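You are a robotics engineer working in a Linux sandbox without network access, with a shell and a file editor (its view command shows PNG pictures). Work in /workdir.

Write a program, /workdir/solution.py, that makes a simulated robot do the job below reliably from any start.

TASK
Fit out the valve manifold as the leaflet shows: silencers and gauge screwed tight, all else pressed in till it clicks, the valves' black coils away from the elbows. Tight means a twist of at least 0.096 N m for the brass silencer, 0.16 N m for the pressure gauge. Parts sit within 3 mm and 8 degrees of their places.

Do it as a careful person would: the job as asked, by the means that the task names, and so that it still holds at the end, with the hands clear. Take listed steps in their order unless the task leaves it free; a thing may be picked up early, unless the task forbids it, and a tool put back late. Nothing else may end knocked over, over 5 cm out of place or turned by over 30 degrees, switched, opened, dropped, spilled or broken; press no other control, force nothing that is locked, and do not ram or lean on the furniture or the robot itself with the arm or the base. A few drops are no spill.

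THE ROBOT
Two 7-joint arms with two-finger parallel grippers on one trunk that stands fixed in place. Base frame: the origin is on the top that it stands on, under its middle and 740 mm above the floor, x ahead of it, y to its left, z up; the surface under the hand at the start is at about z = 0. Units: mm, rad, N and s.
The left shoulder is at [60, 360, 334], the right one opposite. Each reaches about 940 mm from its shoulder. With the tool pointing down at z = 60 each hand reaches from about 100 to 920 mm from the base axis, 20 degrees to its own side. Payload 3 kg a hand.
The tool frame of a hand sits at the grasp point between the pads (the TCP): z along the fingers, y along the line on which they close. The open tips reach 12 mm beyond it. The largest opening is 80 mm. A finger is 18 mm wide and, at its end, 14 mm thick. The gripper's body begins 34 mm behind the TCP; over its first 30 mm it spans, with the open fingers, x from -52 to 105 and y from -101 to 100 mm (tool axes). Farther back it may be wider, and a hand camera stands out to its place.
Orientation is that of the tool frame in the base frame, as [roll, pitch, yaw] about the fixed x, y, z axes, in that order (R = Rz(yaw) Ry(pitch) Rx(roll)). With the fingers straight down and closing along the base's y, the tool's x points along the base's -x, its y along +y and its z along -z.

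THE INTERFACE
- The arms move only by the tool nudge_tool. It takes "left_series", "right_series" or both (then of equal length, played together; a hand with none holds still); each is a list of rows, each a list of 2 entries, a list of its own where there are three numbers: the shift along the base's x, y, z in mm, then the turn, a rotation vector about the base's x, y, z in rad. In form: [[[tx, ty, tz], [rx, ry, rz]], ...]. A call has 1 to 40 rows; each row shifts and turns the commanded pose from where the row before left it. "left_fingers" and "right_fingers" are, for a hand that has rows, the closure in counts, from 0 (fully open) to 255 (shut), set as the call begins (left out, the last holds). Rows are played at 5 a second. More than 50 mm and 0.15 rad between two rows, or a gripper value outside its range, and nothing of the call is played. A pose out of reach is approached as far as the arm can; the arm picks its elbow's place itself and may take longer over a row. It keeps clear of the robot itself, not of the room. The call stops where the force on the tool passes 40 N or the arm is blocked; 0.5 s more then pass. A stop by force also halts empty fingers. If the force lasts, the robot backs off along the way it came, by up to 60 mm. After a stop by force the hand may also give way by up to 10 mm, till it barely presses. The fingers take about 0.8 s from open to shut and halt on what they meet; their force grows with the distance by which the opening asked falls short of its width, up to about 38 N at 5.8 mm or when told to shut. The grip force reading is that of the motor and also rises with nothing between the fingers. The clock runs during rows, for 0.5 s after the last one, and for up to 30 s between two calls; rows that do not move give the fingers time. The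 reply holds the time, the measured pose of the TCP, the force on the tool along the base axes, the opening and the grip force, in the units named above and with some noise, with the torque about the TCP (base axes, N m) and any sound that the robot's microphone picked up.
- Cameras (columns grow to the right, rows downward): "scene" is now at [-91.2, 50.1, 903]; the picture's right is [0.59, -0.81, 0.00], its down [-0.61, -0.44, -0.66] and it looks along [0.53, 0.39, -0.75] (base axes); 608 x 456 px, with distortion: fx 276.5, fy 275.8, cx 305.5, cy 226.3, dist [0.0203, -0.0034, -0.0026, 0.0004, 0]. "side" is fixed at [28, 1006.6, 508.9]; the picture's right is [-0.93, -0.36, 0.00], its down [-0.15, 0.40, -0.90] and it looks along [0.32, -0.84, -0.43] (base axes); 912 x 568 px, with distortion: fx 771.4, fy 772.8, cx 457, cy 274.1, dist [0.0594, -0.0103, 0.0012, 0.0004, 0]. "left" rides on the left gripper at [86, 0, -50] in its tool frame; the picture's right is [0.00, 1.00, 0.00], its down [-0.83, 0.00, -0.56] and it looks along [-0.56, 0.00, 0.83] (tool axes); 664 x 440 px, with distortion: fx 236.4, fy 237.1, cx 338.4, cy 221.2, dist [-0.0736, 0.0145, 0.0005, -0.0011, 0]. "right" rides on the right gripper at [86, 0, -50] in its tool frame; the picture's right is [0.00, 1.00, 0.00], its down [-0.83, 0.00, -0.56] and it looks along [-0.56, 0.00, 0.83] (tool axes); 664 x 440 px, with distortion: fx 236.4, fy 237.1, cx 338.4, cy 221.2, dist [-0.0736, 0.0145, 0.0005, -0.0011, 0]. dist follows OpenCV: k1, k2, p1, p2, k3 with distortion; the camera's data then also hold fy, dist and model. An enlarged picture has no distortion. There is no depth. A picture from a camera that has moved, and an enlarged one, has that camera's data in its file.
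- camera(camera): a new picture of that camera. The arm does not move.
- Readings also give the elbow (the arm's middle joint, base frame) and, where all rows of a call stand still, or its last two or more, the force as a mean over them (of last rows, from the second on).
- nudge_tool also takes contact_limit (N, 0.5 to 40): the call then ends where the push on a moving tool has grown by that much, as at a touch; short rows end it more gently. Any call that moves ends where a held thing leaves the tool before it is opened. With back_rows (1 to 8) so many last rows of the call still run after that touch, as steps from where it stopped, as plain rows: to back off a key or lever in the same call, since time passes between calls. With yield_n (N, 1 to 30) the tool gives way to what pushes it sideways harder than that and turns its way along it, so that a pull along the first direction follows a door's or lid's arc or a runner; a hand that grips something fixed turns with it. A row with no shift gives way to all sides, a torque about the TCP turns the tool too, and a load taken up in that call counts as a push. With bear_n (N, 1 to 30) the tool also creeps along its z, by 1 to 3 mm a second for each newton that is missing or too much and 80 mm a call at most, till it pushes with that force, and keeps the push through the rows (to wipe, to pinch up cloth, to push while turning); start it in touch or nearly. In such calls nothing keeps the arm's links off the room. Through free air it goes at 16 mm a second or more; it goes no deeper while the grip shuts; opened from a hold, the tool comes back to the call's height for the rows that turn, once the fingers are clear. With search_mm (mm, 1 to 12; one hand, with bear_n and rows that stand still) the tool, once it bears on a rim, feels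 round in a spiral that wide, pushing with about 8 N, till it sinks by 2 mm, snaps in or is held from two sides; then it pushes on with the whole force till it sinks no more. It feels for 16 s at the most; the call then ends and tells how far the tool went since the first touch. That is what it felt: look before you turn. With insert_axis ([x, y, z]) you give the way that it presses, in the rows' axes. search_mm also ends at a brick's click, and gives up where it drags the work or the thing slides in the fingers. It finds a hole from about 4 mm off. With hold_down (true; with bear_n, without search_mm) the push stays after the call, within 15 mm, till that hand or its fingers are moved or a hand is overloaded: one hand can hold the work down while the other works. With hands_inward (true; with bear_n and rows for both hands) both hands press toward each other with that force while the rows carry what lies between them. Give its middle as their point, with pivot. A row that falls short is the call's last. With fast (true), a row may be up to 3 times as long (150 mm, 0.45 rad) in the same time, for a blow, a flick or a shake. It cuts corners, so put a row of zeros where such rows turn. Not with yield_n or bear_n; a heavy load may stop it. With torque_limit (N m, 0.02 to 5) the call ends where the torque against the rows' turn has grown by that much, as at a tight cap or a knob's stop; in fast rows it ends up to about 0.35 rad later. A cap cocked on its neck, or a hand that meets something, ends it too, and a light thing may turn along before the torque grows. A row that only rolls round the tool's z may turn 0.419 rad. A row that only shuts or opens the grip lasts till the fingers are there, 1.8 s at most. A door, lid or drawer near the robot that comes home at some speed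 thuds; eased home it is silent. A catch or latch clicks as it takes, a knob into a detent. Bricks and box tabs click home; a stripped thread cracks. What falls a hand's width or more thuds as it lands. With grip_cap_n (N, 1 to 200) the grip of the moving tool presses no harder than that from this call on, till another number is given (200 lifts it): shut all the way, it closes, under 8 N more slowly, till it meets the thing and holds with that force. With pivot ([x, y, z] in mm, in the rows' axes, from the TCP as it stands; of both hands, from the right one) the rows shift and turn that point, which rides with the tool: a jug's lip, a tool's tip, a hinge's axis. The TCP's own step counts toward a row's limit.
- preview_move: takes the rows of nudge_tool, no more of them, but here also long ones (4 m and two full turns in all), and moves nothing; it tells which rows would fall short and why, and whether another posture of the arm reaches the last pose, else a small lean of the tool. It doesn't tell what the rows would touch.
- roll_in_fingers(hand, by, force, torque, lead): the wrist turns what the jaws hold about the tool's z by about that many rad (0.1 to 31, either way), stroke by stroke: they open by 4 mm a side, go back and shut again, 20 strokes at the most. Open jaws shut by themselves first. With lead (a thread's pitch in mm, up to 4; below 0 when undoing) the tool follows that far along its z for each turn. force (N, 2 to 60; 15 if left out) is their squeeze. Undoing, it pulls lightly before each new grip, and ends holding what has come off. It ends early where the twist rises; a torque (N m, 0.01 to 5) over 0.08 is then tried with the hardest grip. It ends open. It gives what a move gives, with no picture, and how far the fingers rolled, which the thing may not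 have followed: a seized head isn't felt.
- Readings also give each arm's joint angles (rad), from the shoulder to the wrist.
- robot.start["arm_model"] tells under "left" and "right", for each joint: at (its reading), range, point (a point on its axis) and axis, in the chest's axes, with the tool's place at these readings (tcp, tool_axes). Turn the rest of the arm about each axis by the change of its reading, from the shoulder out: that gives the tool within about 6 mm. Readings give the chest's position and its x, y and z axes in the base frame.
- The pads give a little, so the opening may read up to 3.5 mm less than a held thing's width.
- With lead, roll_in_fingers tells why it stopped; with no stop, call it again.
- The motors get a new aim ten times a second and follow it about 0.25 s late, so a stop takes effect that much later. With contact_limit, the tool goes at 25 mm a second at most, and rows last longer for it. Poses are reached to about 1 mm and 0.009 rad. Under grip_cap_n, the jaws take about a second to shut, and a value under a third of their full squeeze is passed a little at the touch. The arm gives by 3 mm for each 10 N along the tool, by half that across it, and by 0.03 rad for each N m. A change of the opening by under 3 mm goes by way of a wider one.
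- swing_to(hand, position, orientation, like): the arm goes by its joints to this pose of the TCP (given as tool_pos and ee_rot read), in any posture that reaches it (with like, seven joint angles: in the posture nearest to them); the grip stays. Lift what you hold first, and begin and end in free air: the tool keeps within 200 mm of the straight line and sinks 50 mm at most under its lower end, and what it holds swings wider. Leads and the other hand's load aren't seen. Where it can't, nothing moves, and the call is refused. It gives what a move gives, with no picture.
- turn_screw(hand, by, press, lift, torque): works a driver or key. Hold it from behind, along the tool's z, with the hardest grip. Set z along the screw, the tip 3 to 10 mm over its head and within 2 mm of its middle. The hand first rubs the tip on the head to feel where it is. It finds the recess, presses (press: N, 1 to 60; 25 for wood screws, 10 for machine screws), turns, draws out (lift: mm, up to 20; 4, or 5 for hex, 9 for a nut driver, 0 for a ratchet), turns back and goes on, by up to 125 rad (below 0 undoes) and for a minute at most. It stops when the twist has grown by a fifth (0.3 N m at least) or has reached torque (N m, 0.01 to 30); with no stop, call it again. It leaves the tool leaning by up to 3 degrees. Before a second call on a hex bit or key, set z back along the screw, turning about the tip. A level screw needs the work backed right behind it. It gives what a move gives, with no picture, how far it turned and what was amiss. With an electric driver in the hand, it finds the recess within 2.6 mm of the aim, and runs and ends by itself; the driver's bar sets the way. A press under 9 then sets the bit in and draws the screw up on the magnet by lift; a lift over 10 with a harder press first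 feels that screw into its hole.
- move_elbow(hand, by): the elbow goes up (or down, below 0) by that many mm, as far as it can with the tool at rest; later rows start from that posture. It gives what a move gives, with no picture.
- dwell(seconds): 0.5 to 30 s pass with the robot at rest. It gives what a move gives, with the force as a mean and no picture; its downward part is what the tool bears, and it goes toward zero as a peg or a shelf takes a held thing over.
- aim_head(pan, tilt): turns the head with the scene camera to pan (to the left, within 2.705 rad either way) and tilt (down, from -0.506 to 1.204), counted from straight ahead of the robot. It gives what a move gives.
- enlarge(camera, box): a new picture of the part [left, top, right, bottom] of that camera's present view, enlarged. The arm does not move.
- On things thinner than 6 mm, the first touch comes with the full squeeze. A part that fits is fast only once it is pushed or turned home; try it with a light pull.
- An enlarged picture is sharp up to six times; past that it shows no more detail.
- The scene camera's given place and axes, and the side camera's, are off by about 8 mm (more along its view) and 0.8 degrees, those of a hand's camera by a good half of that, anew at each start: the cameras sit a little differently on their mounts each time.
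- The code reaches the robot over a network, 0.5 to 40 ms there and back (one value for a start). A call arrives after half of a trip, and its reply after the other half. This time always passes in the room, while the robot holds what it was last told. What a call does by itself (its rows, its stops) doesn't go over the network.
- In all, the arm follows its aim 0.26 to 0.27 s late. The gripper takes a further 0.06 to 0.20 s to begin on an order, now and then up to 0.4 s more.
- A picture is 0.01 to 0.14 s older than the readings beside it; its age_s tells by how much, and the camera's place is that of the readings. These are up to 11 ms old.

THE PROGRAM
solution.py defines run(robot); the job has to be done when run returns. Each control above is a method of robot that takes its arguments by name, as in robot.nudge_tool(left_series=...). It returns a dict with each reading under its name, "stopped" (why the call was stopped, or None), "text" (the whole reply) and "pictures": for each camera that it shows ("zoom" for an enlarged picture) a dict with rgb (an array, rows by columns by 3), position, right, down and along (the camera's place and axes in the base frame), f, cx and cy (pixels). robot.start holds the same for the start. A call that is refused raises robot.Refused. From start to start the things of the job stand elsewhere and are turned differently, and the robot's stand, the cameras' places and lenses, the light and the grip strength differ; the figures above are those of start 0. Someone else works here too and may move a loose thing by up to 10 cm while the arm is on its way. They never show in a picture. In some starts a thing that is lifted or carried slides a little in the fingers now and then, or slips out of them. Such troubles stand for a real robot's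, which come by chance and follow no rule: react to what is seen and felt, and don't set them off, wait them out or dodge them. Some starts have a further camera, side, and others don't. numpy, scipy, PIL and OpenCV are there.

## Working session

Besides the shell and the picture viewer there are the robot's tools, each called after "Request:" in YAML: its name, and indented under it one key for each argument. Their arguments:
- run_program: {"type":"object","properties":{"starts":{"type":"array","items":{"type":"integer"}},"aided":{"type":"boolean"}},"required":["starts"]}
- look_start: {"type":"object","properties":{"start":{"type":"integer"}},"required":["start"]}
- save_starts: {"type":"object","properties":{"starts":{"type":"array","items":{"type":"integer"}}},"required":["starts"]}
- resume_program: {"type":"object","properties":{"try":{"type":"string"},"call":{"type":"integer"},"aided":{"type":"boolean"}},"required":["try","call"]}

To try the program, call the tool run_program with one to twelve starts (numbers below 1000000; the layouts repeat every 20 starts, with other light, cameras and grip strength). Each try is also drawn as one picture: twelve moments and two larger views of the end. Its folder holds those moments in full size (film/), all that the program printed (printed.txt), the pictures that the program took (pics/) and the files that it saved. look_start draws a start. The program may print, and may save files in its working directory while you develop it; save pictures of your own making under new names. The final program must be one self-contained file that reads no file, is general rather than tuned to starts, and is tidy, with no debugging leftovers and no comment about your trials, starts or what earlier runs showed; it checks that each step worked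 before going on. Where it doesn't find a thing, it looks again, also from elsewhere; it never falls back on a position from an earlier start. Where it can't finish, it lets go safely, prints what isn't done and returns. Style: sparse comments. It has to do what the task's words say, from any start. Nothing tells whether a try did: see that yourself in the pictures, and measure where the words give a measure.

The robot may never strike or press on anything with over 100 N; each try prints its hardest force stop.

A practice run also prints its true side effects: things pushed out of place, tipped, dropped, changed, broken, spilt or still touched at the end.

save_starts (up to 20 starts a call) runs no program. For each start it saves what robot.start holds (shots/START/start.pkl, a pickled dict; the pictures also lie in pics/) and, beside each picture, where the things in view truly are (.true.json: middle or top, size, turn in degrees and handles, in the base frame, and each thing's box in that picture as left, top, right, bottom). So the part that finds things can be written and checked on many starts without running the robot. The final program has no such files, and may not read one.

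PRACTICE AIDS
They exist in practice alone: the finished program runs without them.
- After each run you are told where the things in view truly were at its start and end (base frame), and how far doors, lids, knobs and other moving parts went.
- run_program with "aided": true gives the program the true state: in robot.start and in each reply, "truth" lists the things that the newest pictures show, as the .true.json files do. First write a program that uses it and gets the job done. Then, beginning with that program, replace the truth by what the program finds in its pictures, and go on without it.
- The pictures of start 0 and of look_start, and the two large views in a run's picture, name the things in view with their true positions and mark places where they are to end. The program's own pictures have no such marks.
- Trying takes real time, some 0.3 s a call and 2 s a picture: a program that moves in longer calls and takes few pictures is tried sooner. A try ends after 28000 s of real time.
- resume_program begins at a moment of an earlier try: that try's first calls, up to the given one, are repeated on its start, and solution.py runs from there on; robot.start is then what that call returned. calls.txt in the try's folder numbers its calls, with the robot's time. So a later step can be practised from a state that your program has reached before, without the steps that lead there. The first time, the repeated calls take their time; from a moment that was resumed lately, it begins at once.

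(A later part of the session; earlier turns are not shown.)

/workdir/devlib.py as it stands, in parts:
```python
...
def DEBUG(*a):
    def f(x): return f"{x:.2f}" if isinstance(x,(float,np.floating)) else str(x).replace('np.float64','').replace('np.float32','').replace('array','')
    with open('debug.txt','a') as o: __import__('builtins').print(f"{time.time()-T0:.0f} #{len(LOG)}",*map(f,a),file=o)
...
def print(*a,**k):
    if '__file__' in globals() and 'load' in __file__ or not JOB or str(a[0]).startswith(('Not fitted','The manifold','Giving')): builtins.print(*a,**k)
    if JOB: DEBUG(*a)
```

Request:
run_program:
  starts: [0,1,3,4,5,6,7,8,9,10,12,15]
  aided: true

```text
start 0: the simulator could not run this start; take another

start 1: the simulator could not run this start; take another

start 3: the simulator could not run this start; take another

start 4: the simulator could not run this start; take another

start 5: the simulator could not run this start; take another

start 6: the simulator could not run this start; take another

start 7: the simulator could not run this start; take another

start 8: the simulator could not run this start; take another

start 9: the program did not end by itself; ended at 69 s after 68 calls; force stops 0; side effects: none; picture: runs/027_start9/film.png
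truly, at the start (base frame, mm): blue valve middle [455.0, 299.0, 35.0], turned -90.0 degrees; orange valve middle [417.0, 481.0, 27.0], turned -63.0 degrees; green valve middle [571.0, 467.0, 27.0], turned 120.0 degrees; blanking module middle [248.0, 429.0, 15.0], turned -93.0 degrees; elbow connector middle [377.0, 302.0, 19.0], turned -106.0 degrees; elbow connector middle [300.0, -6.0, 19.0], turned -88.0 degrees; elbow connector middle [559.0, -73.0, 19.0], turned -24.0 degrees; stop plug middle [388.0, 375.0, 17.0], turned 156.0 degrees; brass silencer middle [374.0, 113.0, 23.0], turned 27.0 degrees; brass silencer middle [429.0, -78.0, 23.0], turned 91.0 degrees; pressure gauge middle [371.0, 204.0, 17.0], turned -49.0 degrees; leaflet middle [609.0, 203.0, 133.0], turned -90.0 degrees; valve holder middle [455.0, 325.0, 10.0], turned -90.0 degrees; fitting holder middle [455.0, 75.0, 10.0], turned -90.0 degrees; output flange middle [460.0, -120.0, 7.0], turned -90.0 degrees; third main switch middle [621.0, 592.0, 8.0], turned to 90.0 degrees (shut 0.0, open 90.0)
truly, at the end (base frame, mm): blue valve middle [455.0, 299.0, 35.0], turned -90.0 degrees; orange valve middle [417.0, 481.0, 27.0], turned -63.0 degrees; green valve middle [571.0, 467.0, 27.0], turned 120.0 degrees; blanking module middle [248.0, 429.0, 15.0], turned -93.0 degrees; elbow connector middle [377.0, 302.0, 19.0], turned -106.0 degrees; elbow connector middle [300.0, -6.0, 19.0], turned -88.0 degrees; elbow connector middle [559.0, -73.0, 19.0], turned -24.0 degrees; stop plug middle [388.0, 375.0, 17.0], turned 156.0 degrees; brass silencer middle [374.0, 113.0, 23.0], turned 27.0 degrees; brass silencer middle [429.0, -78.0, 23.0], turned 91.0 degrees; pressure gauge middle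 [371.0, 204.0, 17.0], turned -49.0 degrees; valve holder middle [455.0, 325.0, 10.0], turned -90.0 degrees; fitting holder middle [455.0, 75.0, 10.0], turned -90.0 degrees; leaflet middle [609.0, 203.0, 133.0], turned -90.0 degrees; ring roller middle [295.0, -115.0, 10.0], turned -90.0 degrees; ring roller middle [240.0, -115.0, 10.0], turned -90.0 degrees
truly, parts that move: third main switch turns from 0 (shut) to 90 (open) degrees: 90 at the start, 90 to 90 on the way, 90 at the end

start 10: the simulator could not run this start; take another

start 12: the program ran to its end; ended at 3529 s after 1065 calls; force stops 0; side effects: none; picture: runs/027_start12/film.png
truly, at the start (base frame, mm): blue valve middle [330.0, 434.0, 27.0], turned -107.0 degrees; orange valve middle [434.0, 632.0, 27.0], turned -158.0 degrees; green valve middle [196.0, 587.0, 27.0], turned -103.0 degrees; blanking module middle [404.0, 501.0, 23.0], turned -91.0 degrees; elbow connector middle [267.0, 174.0, 19.0], turned 13.0 degrees; elbow connector middle [320.0, 300.0, 19.0], turned -149.0 degrees; elbow connector middle [461.0, 293.0, 7.0], turned 146.0 degrees; stop plug middle [440.0, 349.0, 12.0], turned -15.0 degrees; brass silencer middle [355.0, 83.0, 23.0], turned 93.0 degrees; brass silencer middle [321.0, 175.0, 23.0], turned -85.0 degrees; pressure gauge middle [412.0, 102.0, 22.0], turned 71.0 degrees; valve holder middle [405.0, 475.0, 10.0], turned -90.0 degrees; leaflet middle [574.0, -190.0, 133.0], turned -90.0 degrees; leaflet middle [574.0, 350.0, 133.0], turned -90.0 degrees; pin carrier middle [405.0, -65.0, 29.0], turned -75.0 degrees; output flange middle [410.0, 30.0, 7.0], turned -90.0 degrees
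truly, at the end (base frame, mm): blue valve middle [264.0, 412.0, 41.0], turned -90.0 degrees; orange valve middle [264.0, 378.0, 41.0], turned -90.0 degrees; green valve middle [265.0, 305.0, 42.0], turned -90.0 degrees; blanking module middle [264.0, 341.0, 29.0], turned -90.0 degrees; elbow connector middle [213.0, 376.0, 31.0], turned -90.0 degrees; elbow connector middle [213.0, 413.0, 31.0], turned -92.0 degrees; elbow connector middle [213.0, 305.0, 31.0], turned -92.0 degrees; stop plug middle [216.0, 341.0, 29.0], turned -34.0 degrees; brass silencer middle [224.0, 459.0, 41.0], turned 74.0 degrees; brass silencer middle [276.0, 459.0, 41.0], turned 73.0 degrees; pressure gauge middle [250.0, 247.0, 39.0], turned 62.0 degrees
truly, parts that move: third main switch turns from 0 (shut) to 90 (open) degrees: 90 at the start, 90 to 90 on the way, 90 at the end
The manifold is fitted out.

start 15: the simulator could not run this start; take another
```

```bash
cd /workdir; ls -d runs/027*; ls runs/027_start9 runs/027_start0 2>&1 | head -20; cat runs/027_start9/printed.txt | tail -5; tail -3 runs/027_start9/calls.txt; cat /tmp/mA.txt /tmp/mB.txt; free -m; df -h /workdir | tail -1; du -sh runs; dmesg 2>/dev/null | tail -5; cat /sys/fs/cgroup/memory.events 2>/dev/null; ps aux --sort=-rss | head -5 | cut -c1-150
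```

```text
runs/027_start0
runs/027_start1
runs/027_start10
runs/027_start12
runs/027_start15
runs/027_start3
runs/027_start4
runs/027_start5
runs/027_start6
runs/027_start7
runs/027_start8
runs/027_start9
runs/027_start0:
debug.txt
pics
printed.txt
solution.py

runs/027_start9:
calls.txt
debug.txt
film
film.png
pics
printed.txt
solution.py
66 67.5 s enlarge
67 69.2 s swing_to
68 69.3 s enlarge
21 289s silr silr gaur blur oralR put orar blar put blar grel elbr elbr elblR put elbl pass plur []
22 1177s silr sill put sill pass gaul pass blul pass orar blal pass !no free way for the arm! pass grer elbr elbr elbrR put elbl pass plurR put plul pass []
25 280s silr silr gaul pass blur orar blar grelR put grer elbr elbl pass elbl pass !no free way for the arm! pass plur []
29 1093s silr silr gaul fasten blur oral blal grelR put grer elbr elbr elbrR put elbr plur []
33 298s silr silr gaur blur oral pass blar grer elbr elbrR put elbl pass elblR put elbr plur []
34 1005s silr silr gaur blurR put blulR put blulR put blulR put blulR put blulR put blulR put blulR put blulR put blulR put blulR put blulR put blulR put blulR put blulR put the blue valve could not be fitted ['blue valve', 'orange valve', 'blanking module', 'green valve', 'elbow', 'elbow', 'elbow', 'plug']
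37 285s silr silr gaur blur oral blal grel pass elbr elbr elblR put elbr plur []
               total        used        free      shared  buff/cache   available
Mem:            3987         310        3744          13         112        3676
Swap:              0           0           0
/dev/vda        252G  3.7G   78G   5% /
2.0G	runs
USER       PID %CPU %MEM    VSZ   RSS TTY      STAT START   TIME COMMAND
root         1  0.5  0.3  68884 14232 ?        S<Ll Dec21   2:57 /process_api --firecracker-init --addr 0.0.0.0:2024 --max-ws-buffer-size 32768 --bloc
agent    12310  0.0  0.1   7112  4200 ?        R    02:47   0:00 ps aux --sort=-rss
agent      445  0.0  0.0   6128  3448 ?        Ss   Dec21   0:01 bash /dev/fd/3
```

```bash
cd /workdir; for s in 0 1 3 4 5 6 7 8 9 10 12 15; do d=runs/027_start$s; echo "$s: $(wc -l < $d/debug.txt) lines, pics $(ls $d/pics | wc -l), mtime $(stat -c %y $d/debug.txt | cut -c12-19), last: $(tail -1 $d/debug.txt | cut -c1-90) | $(tail -c 200 $d/printed.txt)"; done; ls -la runs/027_start0 runs/027_start12 | head -24
```

```text
0: 5 lines, pics 88, mtime 00:57:19, last: 909 #40  hints orange valve [(([454., 503.,  35.]), (1.23))] | 
1: 1 lines, pics 86, mtime 00:46:00, last: 192 #39 plate [249.89 149.97  26.  ] 0.10 | 
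3: 1 lines, pics 84, mtime 00:46:01, last: 192 #38 plate [299.99 150.13  26.  ] 0.12 | 
4: 5 lines, pics 84, mtime 00:56:16, last: 846 #38  hints orange valve [(([268., 393.,  27.]), (1.4))] | 
5: 1 lines, pics 88, mtime 00:46:01, last: 196 #40 plate [249.93 150.19  26.  ] 0.11 | 
6: 3 lines, pics 84, mtime 00:57:45, last: 854 #38  hints gauge [(([364.,   3.,  22.]), (1.64)), (([365., 319.,  18.]), (0.66))] | 
7: 3 lines, pics 84, mtime 00:57:47, last: 857 #38  hints gauge [(([397., -23.,  22.]), (1.63)), (([396.,  20.,  17.]), 0)] | 
8: 6 lines, pics 84, mtime 00:57:32, last: 927 #38  hints blanking module [(([256.,  58.,  15.]), (1.76)), (([491.,  -2.,  25.]), 0), | 
9: 1 lines, pics 84, mtime 00:45:12, last: 184 #38 plate [299.82 199.89  26.  ] 0.10 | 
10: 1 lines, pics 88, mtime 00:45:58, last: 189 #40 plate [249.93 150.13  26.  ] 0.09 | 
12: 384 lines, pics 494, mtime 02:43:44, last: 7215 #243 The manifold is fitted out. | The manifold is fitted out.
15: 3 lines, pics 84, mtime 00:57:50, last: 860 #38  hints gauge [(([324., -59.,  21.]), (1.76)), (([290., 406.,  16.]), (0.58)), (([3 | 
runs/027_start0:
total 136
drwxr-xr-x  4 agent agent   4096 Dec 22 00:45 .
drwxr-xr-x 70 agent agent   4096 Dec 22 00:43 ..
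drwxr-xr-x  2 agent agent   4096 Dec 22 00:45 .link
-rw-r--r--  1 agent agent    337 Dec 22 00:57 debug.txt
drwxr-xr-x  2 agent agent   4096 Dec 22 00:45 pics
-rw-r--r--  1 agent agent      0 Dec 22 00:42 printed.txt
-rw-r--r--  1 agent agent 118640 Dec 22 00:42 solution.py

runs/027_start12:
total 28016
drwxr-xr-x  4 agent agent     4096 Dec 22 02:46 .
drwxr-xr-x 70 agent agent     4096 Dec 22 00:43 ..
-rw-r--r--  1 agent agent    22598 Jan  1  1970 calls.txt
-rw-r--r--  1 agent agent    43849 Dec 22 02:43 debug.txt
drwxr-xr-x  2 agent agent     4096 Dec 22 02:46 film
-rw-r--r--  1 agent agent  1412882 Jan  1  1970 film.png
-rw-r--r--  1 agent agent 22717287 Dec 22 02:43 log.pkl
drwxr-xr-x  2 agent agent    20480 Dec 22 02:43 pics
-rw-r--r--  1 agent agent       28 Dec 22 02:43 printed.txt
-rw-r--r--  1 agent agent   118640 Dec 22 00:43 solution.py
-rw-r--r--  1 agent agent  4324500 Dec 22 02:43 world.pkl
```

```bash
cd /workdir
rm -rf runs/027_start{0,1,3,4,5,6,7,8,9,10,15}; python3 - <<'E'
import collections
for r in ('027_start12','024_start11'):
    t=0; S=collections.Counter(); N=collections.Counter()
    for l in open(f'runs/{r}/calls.txt'):
        a=l.split()
        try: u=float(a[1])
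        except: continue
        S[a[3]]+=u-t; N[a[3]]+=1; t=u
    print(r,{k:(N[k],round(S[k])) for k in S})
E
grep -v "hints\| times; \|allow a turn.*}$\|swing dev\|  call" runs/027_start12/debug.txt | sed 's/np.float64//g' | cut -c1-135 | awk 'NR>12' | grep -v "hover\|glance\|lowered" | head -120
```

```text
027_start12 {'nudge_tool': (322, 1041), 'swing_to': (448, 1689), 'enlarge': (243, 192), 'roll_in_fingers': (11, 607)}
024_start11 {'nudge_tool': (232, 537), 'swing_to': (197, 654), 'enlarge': (162, 2), 'roll_in_fingers': (8, 444)}
1371 #62 [c125] pick silencer [354.9  83.   22. ] t0.4 y-23 ERR[-0.1 -0.  -1. ] t0 y-177 left 3.95 18 31.00 0.43 False False
1456 #65    held 1.45 1.45 [-0.1  0.1 -0.5  0.2 -0.4  0.1] [-0.2 -0.  -0.5  0.6 -0.7  0.4]
1456 #65 [c142] held silencer [354.   81.9  90.5] t0.8 y-23 ERR[-0.  -0.1 -0.5] t1 y-176 1.45 16.90
1458 #65 [c142] onward 3.86 inf
1458 #65 [c142] insert left 3.86 27.00 0.41 [ 0.48  0.15 23.39]
1502 #65 [c147] refused [-0.09 -0.03  0.29  2.57  1.24 -0.02 -1.  ] [-0.85 -0.08  0.76  2.66  1.95 -0.19 -0.46] 2
1563 #66 [c156]  searched 7.39 [0.  0.  2.4] [-0.1 -0.   1.6 -0.  -1.9  0.9]
1855 #67 [c164]  judged silencer [224.  459.   40.1] t0.0 y19 ERR[-0.  -0.  -0.9] t0 y164 1.53 0.12 [False False] True
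1948 #67 [c164] pick blue valve [329.9 433.7  26.7] t0.3 y-17 ERR[-0.1 -0.3 -0.3] t0 y-17 left 12.24 18.00 31.00 0.32 False True
2004 #70  seen blue valve [329.8 433.9  26.5] t0.3 y-17 ERR[-0.2 -0.1 -0.5] t0 y-17 1.66 2
2091 #70 [c173] pick blue valve [329.8 433.9  26.5] t0.3 y-17 ERR[-0.2 -0.1 -0.5] t0 y-17 left 12.23 18.00 31.00 0.32 False True
2175 #73    held 0.99 0.97 [-1.  -0.1  0.7  0.2  0.1  0.5] [-1.1 -0.4  0.7  0.3  0.   0.8]
2175 #73 [c187] held blue valve [328.2 434.8  93.8] t0.2 y-17 ERR[-0.8  0.8 -1.2] t0 y-17 0.99 17.70
2177 #73 [c187] put 0.88 [281.29 100.64  33.75]
2220 #73 [c192] refused [-0.83 -0.31  1.    2.4   2.29 -0.35 -0.3 ] [-0.39 -0.25  0.73  2.53  1.71 -0.2  -0.66] 2
2233 #73 [c194] refused [-0.4  -0.25  0.75  2.53  1.72 -0.2  -0.66] [ 0.05 -0.18  0.47  2.66  1.14 -0.04 -1.02] 2
2301 #76  seen blue valve [281.3  99.9  25.9] t0.5 y31 ERR[-0.7 -0.1 -1.1] t0 y31 1.55 2
2390 #76 [c210] pick silencer [321.1 174.8  22.3] t0.2 y31 ERR[ 0.1 -0.2 -0.7] t0 y5 left 3.23 18 31.00 0.24 False False
2471 #79    held 1.61 1.64 [-0.1  0.1  0.2 -0.1 -0.4 -0.4] [-0.4  0.3  0.2 -0.5 -1.5 -2.1]
2471 #79 [c225] held silencer [320.8 175.3  90.6] t0.2 y32 ERR[-0.2  0.3 -0.4] t0 y5 1.61 17.00
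2472 #79 [c225] onward 1.87 inf
2472 #79 [c225] insert left 1.87 27.00 0.51 [-0.1   0.29 23.41]
2586 #80 [c242]  searched 4.91 [ 0.9 -2.5  0.4] [ 0.3 -0.   4.1  0.  -0.   0.1]
2727 #81 [c248]  judged silencer [276.  459.   40.3] t0.0 y19 ERR[-0.   0.  -0.7] t0 y163 1.55 0.26 [False False] True
2735 #81 [c248] pick gauge [412.4 101.6  21.7] t2.2 y7 ERR[ 0.4 -0.4 -0.3] t0 y161 right 0.25 42 55.00 2.21 False False
2791 #82 gauge: the part has slipped out of the fingers
2791 #82 [c262] TROUBLE the part has slipped out of the fingers 
2857 #92  seen gauge [395.7  78.3  21.9] t87.5 y-17 ERR[-0.3 -0.7  0.9] t90 y-98 1.60 2
2914 #92 [c279] pick gauge [395.7  78.3  21.9] t87.5 y-17 ERR[-0.3 -0.7  0.9] t90 y-98 left 6.53 18.50 31.50 2.48 False False
3010 #95    held 1.50 1.52 [-0.1  0.   0.5 -0.   1.1  0.7] [ 0.1 -0.2  0.4  0.3  2.1  0.7]
3010 #95 [c297] held gauge [395.9  78.4  95.7] t88.6 y-14 ERR[-0.1 -0.6 -0.3] t90 y-49 1.50 14.90
3013 #95 [c297] onward inf 3.41
3016 #95 [c297] pass 5.07 42 [ 0.  -0.  29.5] [-0.  0. -1.]
3098 #97    held 1.14 1.11 [  0.9   0.1   0.6 -40.   -0.2   0.4] [  1.1   0.1  -0.1 -40.    1.2   0.7]
3098 #97 [c309] held gauge [329.9  59.9 149.6] t53.1 y-75 ERR[-0.1 -0.1 -0.4] t54 y117 1.14 14.90
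3117 #97 [c312]  taken 41.20 [ 0.2 -0.8 -0.1]
3136 #99    held 1.44 1.42 [-0.5 -0.1 -0.3 -0.3 -0.7  0.1] [-0.7  0.1 -0.2 -0.6 -1.1  0.4]
3136 #99 [c316] held gauge [330.3  59.5 149.6] t53.7 y-138 ERR[ 0.3 -0.5 -0.4] t54 y117 1.44 41.20
3151 #99 [c318] onward 0.17 inf
3151 #99 [c318] insert right 0.17 51.00 0.85 [-0.13 -0.16 29.29]
3230 #100 [c328]  searched 3.79 [ -9.2 -12.4  11.6] [ 0.7  0.   5.2 -0.2  0.6  0. ]
3443 #101 [c335]  judged gauge [250.1 247.   37.2] t0.0 y0 ERR[-24.9  11.   -9.8] t91 y-63 0.19 -1.30 [False False] False
3458 #103 [c339]  judged gauge [250.1 247.   40.5] t0.0 y-20 ERR[-24.9  11.   -6.5] t91 y-63 0.01 1.94 [False False] False
3475 #105  seen gauge [268.8 242.6  45.5] t179.1 y-174 ERR[-6.2  6.6 -1.5] t91 y-63 0.28 2
3544 #115  seen gauge [274.7 235.6  47.2] t90.7 y39 ERR[-0.3 -0.4  0.2] t91 y-63 1.40 3
3634 #115 [c359] pick gauge [274.7 235.6  47.2] t90.7 y39 ERR[-0.3 -0.4  0.2] t91 y-63 left 7.16 42 55.00 14.35 False False
3719 #118    held 1.44 1.43 [ 0.1  0.5  1.2  0.1 -1.1  0.1] [ 0.1  0.5  1.4  1.  -2.   0.4]
3719 #118 [c376] held gauge [274.8 235.4  93.3] t89.5 y17 ERR[ 0.8 -0.6 -0.7] t90 y-63 1.44 40.80
3721 #118 [c376] onward inf 4.03
3723 #118 [c376] pass 5.20 42 [-0.  -0.  32.5] [ 0.  0. -1.]
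3790 #120    held 1.32 1.33 [  0.6  -0.   -0.7 -19.4   0.2   4.5] [  0.7  -0.1  -0.8 -19.5   0.5   4.1]
3790 #120 [c389] held gauge [330.4 -59.5 149.9] t72.5 y-128 ERR[-0.6 -0.5 -0.1] t73 y-157 1.32 40.80
3806 #120 [c392]  taken 41.40 [-0.6  0.3 -0.5]
3823 #122    held 1.40 1.38 [ -0.    0.3  -0.4  -0.   -0.4 -19.9] [ -0.1   0.4  -0.4  -0.3  -0.6 -19.8]
3823 #122 [c396] held gauge [330.6 -59.8 150.1] t72.1 y-128 ERR[0.6 0.2 0.1] t73 y-157 1.40 41.40
3845 #122 [c400] onward 0.14 inf
3845 #122 [c400] insert right 0.14 51.00 0.46 [-0.07 -0.33 31.33]
3921 #123 [c411]  searched 3.33 [ 5.8 -2.5  5.3] [-0.3  0.2  5.7  0.4 -0.1  1.5]
4085 #124 [c417]  judged gauge [250.1 247.   39.2] t0.0 y-20 ERR[0.1 0.  0.2] t0 y152 1.07 0.64 [False False] True
4092 #124 [c417] pick blue valve [281.3  99.9  25.9] t0.5 y31 ERR[-0.7 -0.1 -1.1] t0 y31 right 2.83 56.00 69.00 0.45 False False
4155 #127    held 1.43 1.43 [-1.  -0.5 -0.7  0.3 -0.2  0.3] [-1.1 -0.5 -0.7  0.4 -0.4  0.4]
4155 #127 [c431] held blue valve [281.  101.6  94. ] t0.3 y30 ERR[-1.   0.6 -1. ] t0 y31 1.43 55.80
4156 #127 [c431] onward inf inf
4157 #127 [c431] put 0.24 [279.5   98.94  39.23]
4229 #130  seen blue valve [280.2  99.9  26.6] t1.5 y-30 ERR[ 0.2  0.9 -0.4] t0 y-30 1.41 2
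4234 #130 [c446] pick blue valve [280.2  99.9  26.6] t1.5 y-30 ERR[ 0.2  0.9 -0.4] t0 y-30 right 2.85 56.00 69.00 1.51 False False
4288 #133    held 1.38 1.43 [ 0.3  0.7 -0.  -0.4  0.6 -0.1] [ 0.6  0.9 -0.2 -0.7  1.6 -0.3]
4288 #133 [c459] held blue valve [279.6  99.8  93.2] t0.9 y-30 ERR[ 0.6  0.8 -0.8] t0 y-30 1.38 55.60
4288 #133 [c459] onward 1.70 inf
4288 #133 [c459] insert right 1.70 65.00 0.76 [15.16 -0.13 28.07]
4316 #133 [c463] refused [ 0.92  0.72  0.33  0.88 -0.97  1.12  0.11] [ 0.99  1.31  0.81  0.76 -0.82  1.29 -0.03] 2
4324 #133 [c464] refused [ 0.97  1.    0.52  0.83 -0.84  1.19  0.02] [ 0.99  1.31  0.81  0.76 -0.82  1.29 -0.03] 1
4328 #133 [c465] refused [ 0.97  1.15  0.68  0.8  -0.85  1.24 -0.  ] [ 0.99  1.31  0.81  0.76 -0.82  1.29 -0.03] 0
4335 #133 [c466] refused [ 0.92  1.08  0.69  0.87 -0.83  1.24 -0.02] [ 0.99  1.31  0.81  0.76 -0.82  1.29 -0.03] 2
4340 #133 [c467] refused [ 0.97  1.18  0.7   0.82 -0.78  1.25 -0.03] [ 0.99  1.31  0.81  0.76 -0.82  1.29 -0.03] 1
4345 #133 [c468] refused [ 0.99  1.22  0.71  0.81 -0.75  1.25 -0.04] [ 0.99  1.31  0.81  0.76 -0.82  1.29 -0.03] 0
4351 #133 [c469] refused [ 1.03  1.12  0.6   0.64 -0.83  1.2  -0.04] [ 0.99  1.31  0.81  0.76 -0.82  1.29 -0.03] 2
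4357 #133 [c470] refused [ 1.03  1.19  0.63  0.72 -0.75  1.22 -0.04] [ 0.99  1.31  0.81  0.76 -0.82  1.29 -0.03] 1
4363 #133 [c471] refused [ 1.01  1.25  0.73  0.73 -0.8   1.26 -0.04] [ 0.99  1.31  0.81  0.76 -0.82  1.29 -0.03] 0
4363 #133 blue valve: the arm would not swing there
4363 #133 [c471] TROUBLE the arm would not swing there 
4386 #135    held 1.44 1.49 [ 0.   0.  -0.1  0.1  0.7 -0.1] [ 0.2  0.  -0.2  0.   1.5 -0. ]
4386 #135 [c476] held blue valve [293.4 423.  129.7] t5.2 y-1 ERR[ 0.4  1.  -0.3] t5 y-1 1.44 55.60
4386 #135 [c476] onward 5.31 inf
4386 #135 [c476] insert right 5.31 65.00 1.36 [15.19 -0.49 27.97]
4407 #135 [c479] refused [ 0.9   1.22  0.72  0.77 -0.77  1.25 -0.14] [ 0.99  1.27  0.74  0.81 -0.75  1.24 -0.03] 2
4412 #135 [c480] refused [ 0.95  1.24  0.72  0.79 -0.75  1.24 -0.09] [ 0.99  1.27  0.74  0.81 -0.75  1.24 -0.03] 1
4417 #135 [c481] refused [ 0.97  1.24  0.71  0.81 -0.74  1.23 -0.06] [ 0.99  1.27  0.74  0.81 -0.75  1.24 -0.03] 0
4424 #135 [c482] refused [ 0.98  1.    0.59  0.83 -0.72  1.23 -0.06] [ 0.99  1.27  0.74  0.81 -0.75  1.24 -0.03] 2
4430 #135 [c483] refused [ 0.98  1.14  0.68  0.81 -0.75  1.24 -0.04] [ 0.99  1.27  0.74  0.81 -0.75  1.24 -0.03] 1
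4435 #135 [c484] refused [ 1.    1.19  0.68  0.81 -0.72  1.23 -0.05] [ 0.99  1.27  0.74  0.81 -0.75  1.24 -0.03] 0
4441 #135 [c485] refused [ 0.95  1.16  0.66  0.83 -0.72  1.22 -0.04] [ 0.99  1.27  0.74  0.81 -0.75  1.24 -0.03] 2
4446 #135 [c486] refused [ 0.98  1.2   0.67  0.84 -0.7   1.22 -0.04] [ 0.99  1.27  0.74  0.81 -0.75  1.24 -0.03] 1
4452 #135 [c487] refused [ 0.99  1.22  0.67  0.84 -0.69  1.21 -0.04] [ 0.99  1.27  0.74  0.81 -0.75  1.24 -0.03] 0
4452 #135 blue valve: the arm would not swing there
4452 #135 [c487] TROUBLE the arm would not swing there 
4466 #135 [c489] refused [ 0.02 -0.44  0.29  1.57  0.05  1.62 -0.7 ] [-0.58  0.12  0.41  2.23 -0.02  1.4  -2.34] 2
4468 #135 [c489] refused [ 0.02 -0.44  0.29  1.57  0.05  1.62 -0.7 ] [-0.28 -0.16  0.35  1.9   0.02  1.51 -1.52] 1
4473 #135 [c490] refused [-0.11 -0.29  0.31  1.73  0.03  1.56 -1.11] [-0.28 -0.16  0.35  1.9   0.02  1.51 -1.52] 0
4476 #135 [c490] refused [-0.11 -0.29  0.31  1.73  0.03  1.56 -1.11] [-0.58  0.02  0.33  2.23 -0.02  1.4  -2.34] 2
4478 #135 [c490] refused [-0.11 -0.29  0.31  1.73  0.03  1.56 -1.11] [-0.34 -0.14  0.32  1.98  0.01  1.48 -1.73] 1
4483 #135 [c491] refused [-0.2  -0.21  0.28  1.85  0.01  1.52 -1.42] [-0.34 -0.14  0.32  1.98  0.01  1.48 -1.73] 0
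4486 #135 [c491] refused [-0.2  -0.21  0.28  1.85  0.01  1.52 -1.42] [-0.44 -0.03  0.38  2.03  0.15  1.47 -1.93] 2
4488 #135 [c491] refused [-0.2  -0.21  0.28  1.85  0.01  1.52 -1.42] [-0.32 -0.12  0.33  1.94  0.08  1.5  -1.67] 1
4490 #135 [c491] refused [-0.2  -0.21  0.28  1.85  0.01  1.52 -1.42] [-0.26 -0.17  0.31  1.9   0.05  1.51 -1.54] 0
4517 #137    held 1.59 1.59 [ 0.2  0.  -0.1 -0.2  0.1  0.1] [ 0.2  0.  -0.1 -0.2  0.2  0.1]
4517 #137 [c496] held blue valve [400.5  -0.5 157.2] t1.4 y-61 ERR[ 0.5  0.5 -0.8] t1 y-61 1.59 55.60
4518 #137 [c496] put 0.24 [280.11  99.69  39.92]
4583 #140  seen blue valve [280.3  99.8  27.1] t0.8 y-0 ERR[ 0.3 -0.2  0.1] t0 y0 1.49 2
4591 #140 [c510] pick blue valve [280.3  99.8  27.1] t0.8 y-0 ERR[ 0.3 -0.2  0.1] t0 y0 right 2.60 56.00 69.00 15.52 False False
4651 #143    held 1.54 1.55 [-0.5  0.6  0.4 -0.4 -1.9  0.2] [-0.9  0.8  0.4 -0.8 -2.8 -0.2]
4651 #143 [c524] held blue valve [281.8  99.4  93.3] t1.4 y-1 ERR[-0.2  0.4 -0.7] t0 y0 1.54 55.80
4652 #143 [c524] onward 1.44 inf
4652 #143 [c524] insert right 1.44 65.00 16.76 [15.23 -1.18 22.57]
4697 #144 [c533]  searched 7.17 [-1.   0.3  0. ] [-0.6 -0.8  4.8  0.3 -0.1 -0.4]
4704 #144 [c534]  pressed [ 0.6  0.1 18.3] 0.23 True
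4720 #145 [c539]  judged blue valve [264.  412.8  41.9] t0.0 y-1 ERR[-0.   0.8  0.9] t1 y0 1.41 0.85 [False False] True
4722 #145 [c539] pick orange valve [433.9 631.7  26.5] t0.7 y-67 ERR[-0.1 -0.3 -0.5] t0 y-68 left 11.36 18.00 31.00 0.71 False False
4766 #148  seen orange valve [433.9 631.8  26.2] t1.0 y-67 ERR[-0.1 -0.2 -0.8] t0 y-68 1.31 2
4767 #148 [c550] pick orange valve [433.9 631.8  26.2] t1.0 y-67 ERR[-0.1 -0.2 -0.8] t0 y-68 left 11.38 18.00 31.00 0.97 False False
```

```bash
cd /workdir; grep -h -B1 "hover" runs/027_start12/debug.txt | grep hover | cut -d' ' -f4- | cut -c1-60 | paste - - ; grep -h -A1 "lowered" runs/02[0-7]*/debug.txt | grep -v "^--\|  call" > /dev/null; for r in runs/02[1-7]*; do awk '/ pick /{k=$5} /lowered/{l=$5; if(k=="gauge"||k=="silencer") printf "%s %s", substr(k,1,1), l} /searched/{if(k=="gauge"||k=="silencer") printf "->%s; ", $5}' $r/debug.txt; done; echo;  grep "glance" runs/027_start12/debug.txt | cut -d' ' -f4- | cut -c1-70 | paste - - ; grep "pressed\|searched" runs/027_start12/debug.txt | tail -16 | cut -c1-100; grep "TROUBLE" runs/027_start12/debug.txt | cut -c1-100
```

```text
 hover 1.43 [-0.   0.4 -0.1 -0.   0.  -0.1]	 hover 0.91 [-0.3  0.2 -0.1  0.1  0.   0. ]
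 hover 0.85 [-0.5 -0.1 -0.2  0.   0.  -0.4]	 hover 1.52 [-0.1 -0.1 -0.1  0.1 -0.1  0.1]
 hover 1.64 [ 0.2  0.1 -0.2 -0.   0.  -0. ]	 hover 1.47 [ 0.3  1.2 -0.4  0.1 -0.  -0.2]
 hover 1.59 [ 0.3 -0.5 -0.2  0.   0.  -0.1]	 hover 1.64 [-0.2  1.1  0.2  0.1 -0.1  0.2]
 hover 1.63 [-0.3  0.2 -0.2  0.   0.1 -0.1]	 hover 1.21 [-0.3  0.  -0.2 -0.1  0.   0. ]
 hover 0.94 [-0.3 -0.  -0.2  0.1 -0.  -0.3]	 hover 1.03 [-0.4  0.4 -0.2  0.1  0.  -0.2]
 hover 1.66 [ 0.3 -0.3 -0.3  0.  -0.1  0.3]	 hover 1.12 [-0.9 -1.  -0.3  0.   0.   0.2]
 hover 1.51 [ 0.1  0.3 -0.2 -0.  -0.   0.3]	 hover 1.39 [ 0.4 -0.7 -0.1 -0.  -0.  -0. ]
 hover 1.57 [ 0.3  0.3  0.  -0.   0.1 -0.2]	 hover 1.69 [ 0.7 -0.7  0.2  0.2 -0.  -0.2]
 hover 1.63 [ 0.4  0.4  0.1  0.1 -0.  -0.2]	 hover 1.22 [ 0.1  0.2 -0.  -0.1 -0.  -0. ]
 hover 1.62 [ 0.1 -0.2  0.   0.  -0.   0.5]	 hover -0.44 [-0.7 -0.1 -0.  -0.  -0.   0.1]
 hover 1.54 [-0.5  0.6  0.1  0.   0.   0. ]	 hover 1.58 [-0.8 -0.3 -0.1 -0.   0.  -0.3]
s 5.07->5.17; s 2.95->4.95; g 3.45->3.45; s 2.68->4.88; s 4.90->5.00; s 2.46->4.76; g 3.30->3.50; s 4.88->5.78; s 2.43->4.53; g 3.12->3.22; s 2.68->5.68; s 2.60->5.20; s 2.50->6.50; g 3.71->3.71; s 4.59->7.39; s 4.91->4.91; g 3.39->3.79; g 1.13->3.33; 
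 glance 1.49 1.53 [-0.2 -0.1  0.3 -0.2 -0.  -0. ]	 glance 1.13 0.99 [ 0.2 -0.  -0.1 -0.1  0.  -0. ]
 glance 1.55 1.56 [-0.2 -0.2  0.1  0.2 -0.   0. ]	 glance 1.38 1.36 [ 0.3 -0.1 -0.3  0.2 -0.2  0. ]
 glance 1.35 1.52 [-0.2 -0.2  0.2  0.3  0.1  0. ]	 glance 1.50 1.56 [ 0.   0.   0.1  0.1 -0.1  0.1]
 glance 1.58 1.65 [-0.2 -0.2  0.3  0.1 -0.1 -0.4]	 glance 1.62 1.62 [ 0.  -0.1  0.   0.1 -0.1  0.2]
 glance 1.09 1.20 [-0.1 -0.2  0.1 -0.1 -0.   0.2]	 glance 1.57 1.58 [ 0.3  0.1 -0.2 -0.2  0.2  0.3]
 glance 1.23 1.13 [-0.1  0.   0.1 -0.1  0.   0.3]	 glance 1.42 1.49 [ 0.1  0.  -0.3 -0.1 -0.1  0.2]
 glance 1.29 1.07 [-0.3  0.   0.2  0.1 -0.1  0.6]	 glance 1.27 0.69 [-0.4 -0.2 -0.2  0.3 -0.1 -0.2]
 glance 1.22 1.48 [-0.5 -0.6  0.5  0.4 -0.  -0.3]	 glance 1.25 1.53 [-0.6 -0.1  0.5  0.2  0.3 -0.1]
 glance 0.37 0.83 [ 0.5 -0.2 -0.2 -0.1 -0.   0.2]	 glance 1.12 1.24 [ 0.1  0.1 -0.1 -0.1 -0.   0.1]
 glance 0.94 0.96 [-0.3  0.   0.3  0.1  0.2 -0. ]	 glance 1.19 1.42 [-0.4 -0.1 -0.2  0.  -0.  -0. ]
2586 #80 [c242]  searched 4.91 [ 0.9 -2.5  0.4] [ 0.3 -0.   4.1  0.  -0.   0.1]
3230 #100 [c328]  searched 3.79 [ -9.2 -12.4  11.6] [ 0.7  0.   5.2 -0.2  0.6  0. ]
3921 #123 [c411]  searched 3.33 [ 5.8 -2.5  5.3] [-0.3  0.2  5.7  0.4 -0.1  1.5]
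4697 #144 [c533]  searched 7.17 [-1.   0.3  0. ] [-0.6 -0.8  4.8  0.3 -0.1 -0.4]
4704 #144 [c534]  pressed [ 0.6  0.1 18.3] 0.23 True
5178 #160 [c626]  searched 8.09 [-0.2  1.6 -1.8] [-0.1  1.7  3.9 -0.6 -0.4  1. ]
5186 #160 [c627]  pressed [ 0.5 -0.9 18.8] -0.09 True
5370 #165 [c662]  searched 12.34 [1.3 1.1 1. ] [-0.1  0.1 -0.3 -1.  -0.5 -0.7]
5570 #170 [c691]  searched 6.79 [-0.5 -0.9  0.8] [ 1.2  1.4  5.2 -0.9  0.5  0.4]
5580 #170 [c692]  pressed [-0.5 -2.1 19.1] 1.01 True
6118 #187 [c783]  searched 8.22 [ 0.9 -0.7  0.8] [ 1.5 -0.6  5.8  0.5 -0.2 -0.1]
6126 #187 [c784]  pressed [-0.2 -1.  19. ] 0.28 True
6282 #192 [c814]  pressed [-0.5 -1.  18.6] -0.13 True
6613 #209 [c889]  searched 8.93 [0.  0.5 0.1] [-0.6  0.1  5.1 -0.1  0.6  0.3]
6620 #209 [c890]  pressed [-0.9 -1.9 18.6] -0.23 True
7126 #239 [c1008]  pressed [-2.1 -1.  18.8] -3.03 True
2791 #82 [c262] TROUBLE the part has slipped out of the fingers 
4363 #133 [c471] TROUBLE the arm would not swing there 
4452 #135 [c487] TROUBLE the arm would not swing there 
5097 #157 [c612] TROUBLE the arm would not swing there 
5418 #166 [c668] TROUBLE no free way for the arm 
6410 #199 [c842] TROUBLE the part is not seen clearly in the fingers 
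6425 #201 [c846] TROUBLE the part is not seen clearly in the fingers 
6440 #203 [c850] TROUBLE the part is not seen clearly in the fingers awk: fatal: cannot open file `runs/022_start10/debug.txt' for reading: No such file or directory
awk: fatal: cannot open file `runs/022_start11/debug.txt' for reading: No such file or directory
awk: fatal: cannot open file `runs/022_start16/debug.txt' for reading: No such file or directory
awk: fatal: cannot open file `runs/023_start10/debug.txt' for reading: No such file or directory
awk: fatal: cannot open file `runs/023_start11/debug.txt' for reading: No such file or directory
awk: fatal: cannot open file `runs/025_start19/debug.txt' for reading: No such file or directory
```

```bash
cd /workdir && ls && wc -l src/*.py && cat b.sh ed.py && free -m
```

```text
D.pkl
b.sh
cal0.py
cal1.py
cal10.py
cal11.py
cal12.py
cal2.py
cal3.py
cal4.py
cal5.py
cal6.py
cal7.py
cal8.py
cal9.py
clut20.pkl
clut21.pkl
clut22.pkl
clut25.pkl
clut28.pkl
clut29.pkl
clut32.pkl
clut33.pkl
clut34.pkl
clut37.pkl
col0.py
col1.py
cols.pkl
dbg1.py
dbg2.py
dbg3.py
debug.txt
det0.py
det1.py
det2.py
det3.py
det4.py
devlib.py
dg
dump.py
ed.py
found0.pkl
found12.pkl
found13.pkl
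found14.pkl
found2.pkl
found20.pkl
found21.pkl
found22.pkl
found25.pkl
found28.pkl
found29.pkl
found32.pkl
found33.pkl
found34.pkl
found37.pkl
found5.pkl
found8.pkl
found9.pkl
kin.py
kin0.py
lib0.py
load.py
m006.pkl
m1.py
m10.py
m11.py
m2.py
m2h.py
m3.py
m4.py
m5.py
m6.py
m7.py
m8.py
m9.py
mem.py
mock.py
mont.py
near20.pkl
near21.pkl
near22.pkl
near25.pkl
near28.pkl
near29.pkl
near32.pkl
near33.pkl
near34.pkl
near37.pkl
o1.txt
o2.txt
off.py
p0.py
p1.py
p2.py
pics
plan0.py
prep.pkl
prep.py
prof.py
raw.py
runs
shape.py
shape2.py
shots
solution.py
src
start0
t1.py
t2.py
t3.py
t4.py
t5.py
t6.py
t7.py
t8.py
t9.py
tru.py
two.sh
v
x1.py
x2.py
x3.py
x4.py
   138 src/a_geo.py
   133 src/b_arm.py
   344 src/c_rig.py
   133 src/d0_things.py
    67 src/da_kinds.py
    62 src/db_world.py
    90 src/e_cal.py
   306 src/f_find.py
   198 src/g_world.py
   394 src/h_plan.py
   434 src/i_job.py
  2299 total
#!/bin/bash
cat src/*.py devlib.py "$@" > solution.py && python -c "import ast;ast.parse(open('solution.py').read())"
def sub(f,a,b,n=1):
    f='/workdir/src/'+{'a':'a_geo','b':'b_arm','c':'c_rig','d':'d0_things','k':'da_kinds','w':'db_world','e':'e_cal','f':'f_find','g':'g_world','h':'h_plan','i':'i_job'}[f]+'.py'
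    s=open(f).read(); assert a in s,(f,a); open(f,'w').write(s.replace(a,b,n))
               total        used        free      shared  buff/cache   available
Mem:            3987         349        3495          13         368        3637
Swap:              0           0           0
```

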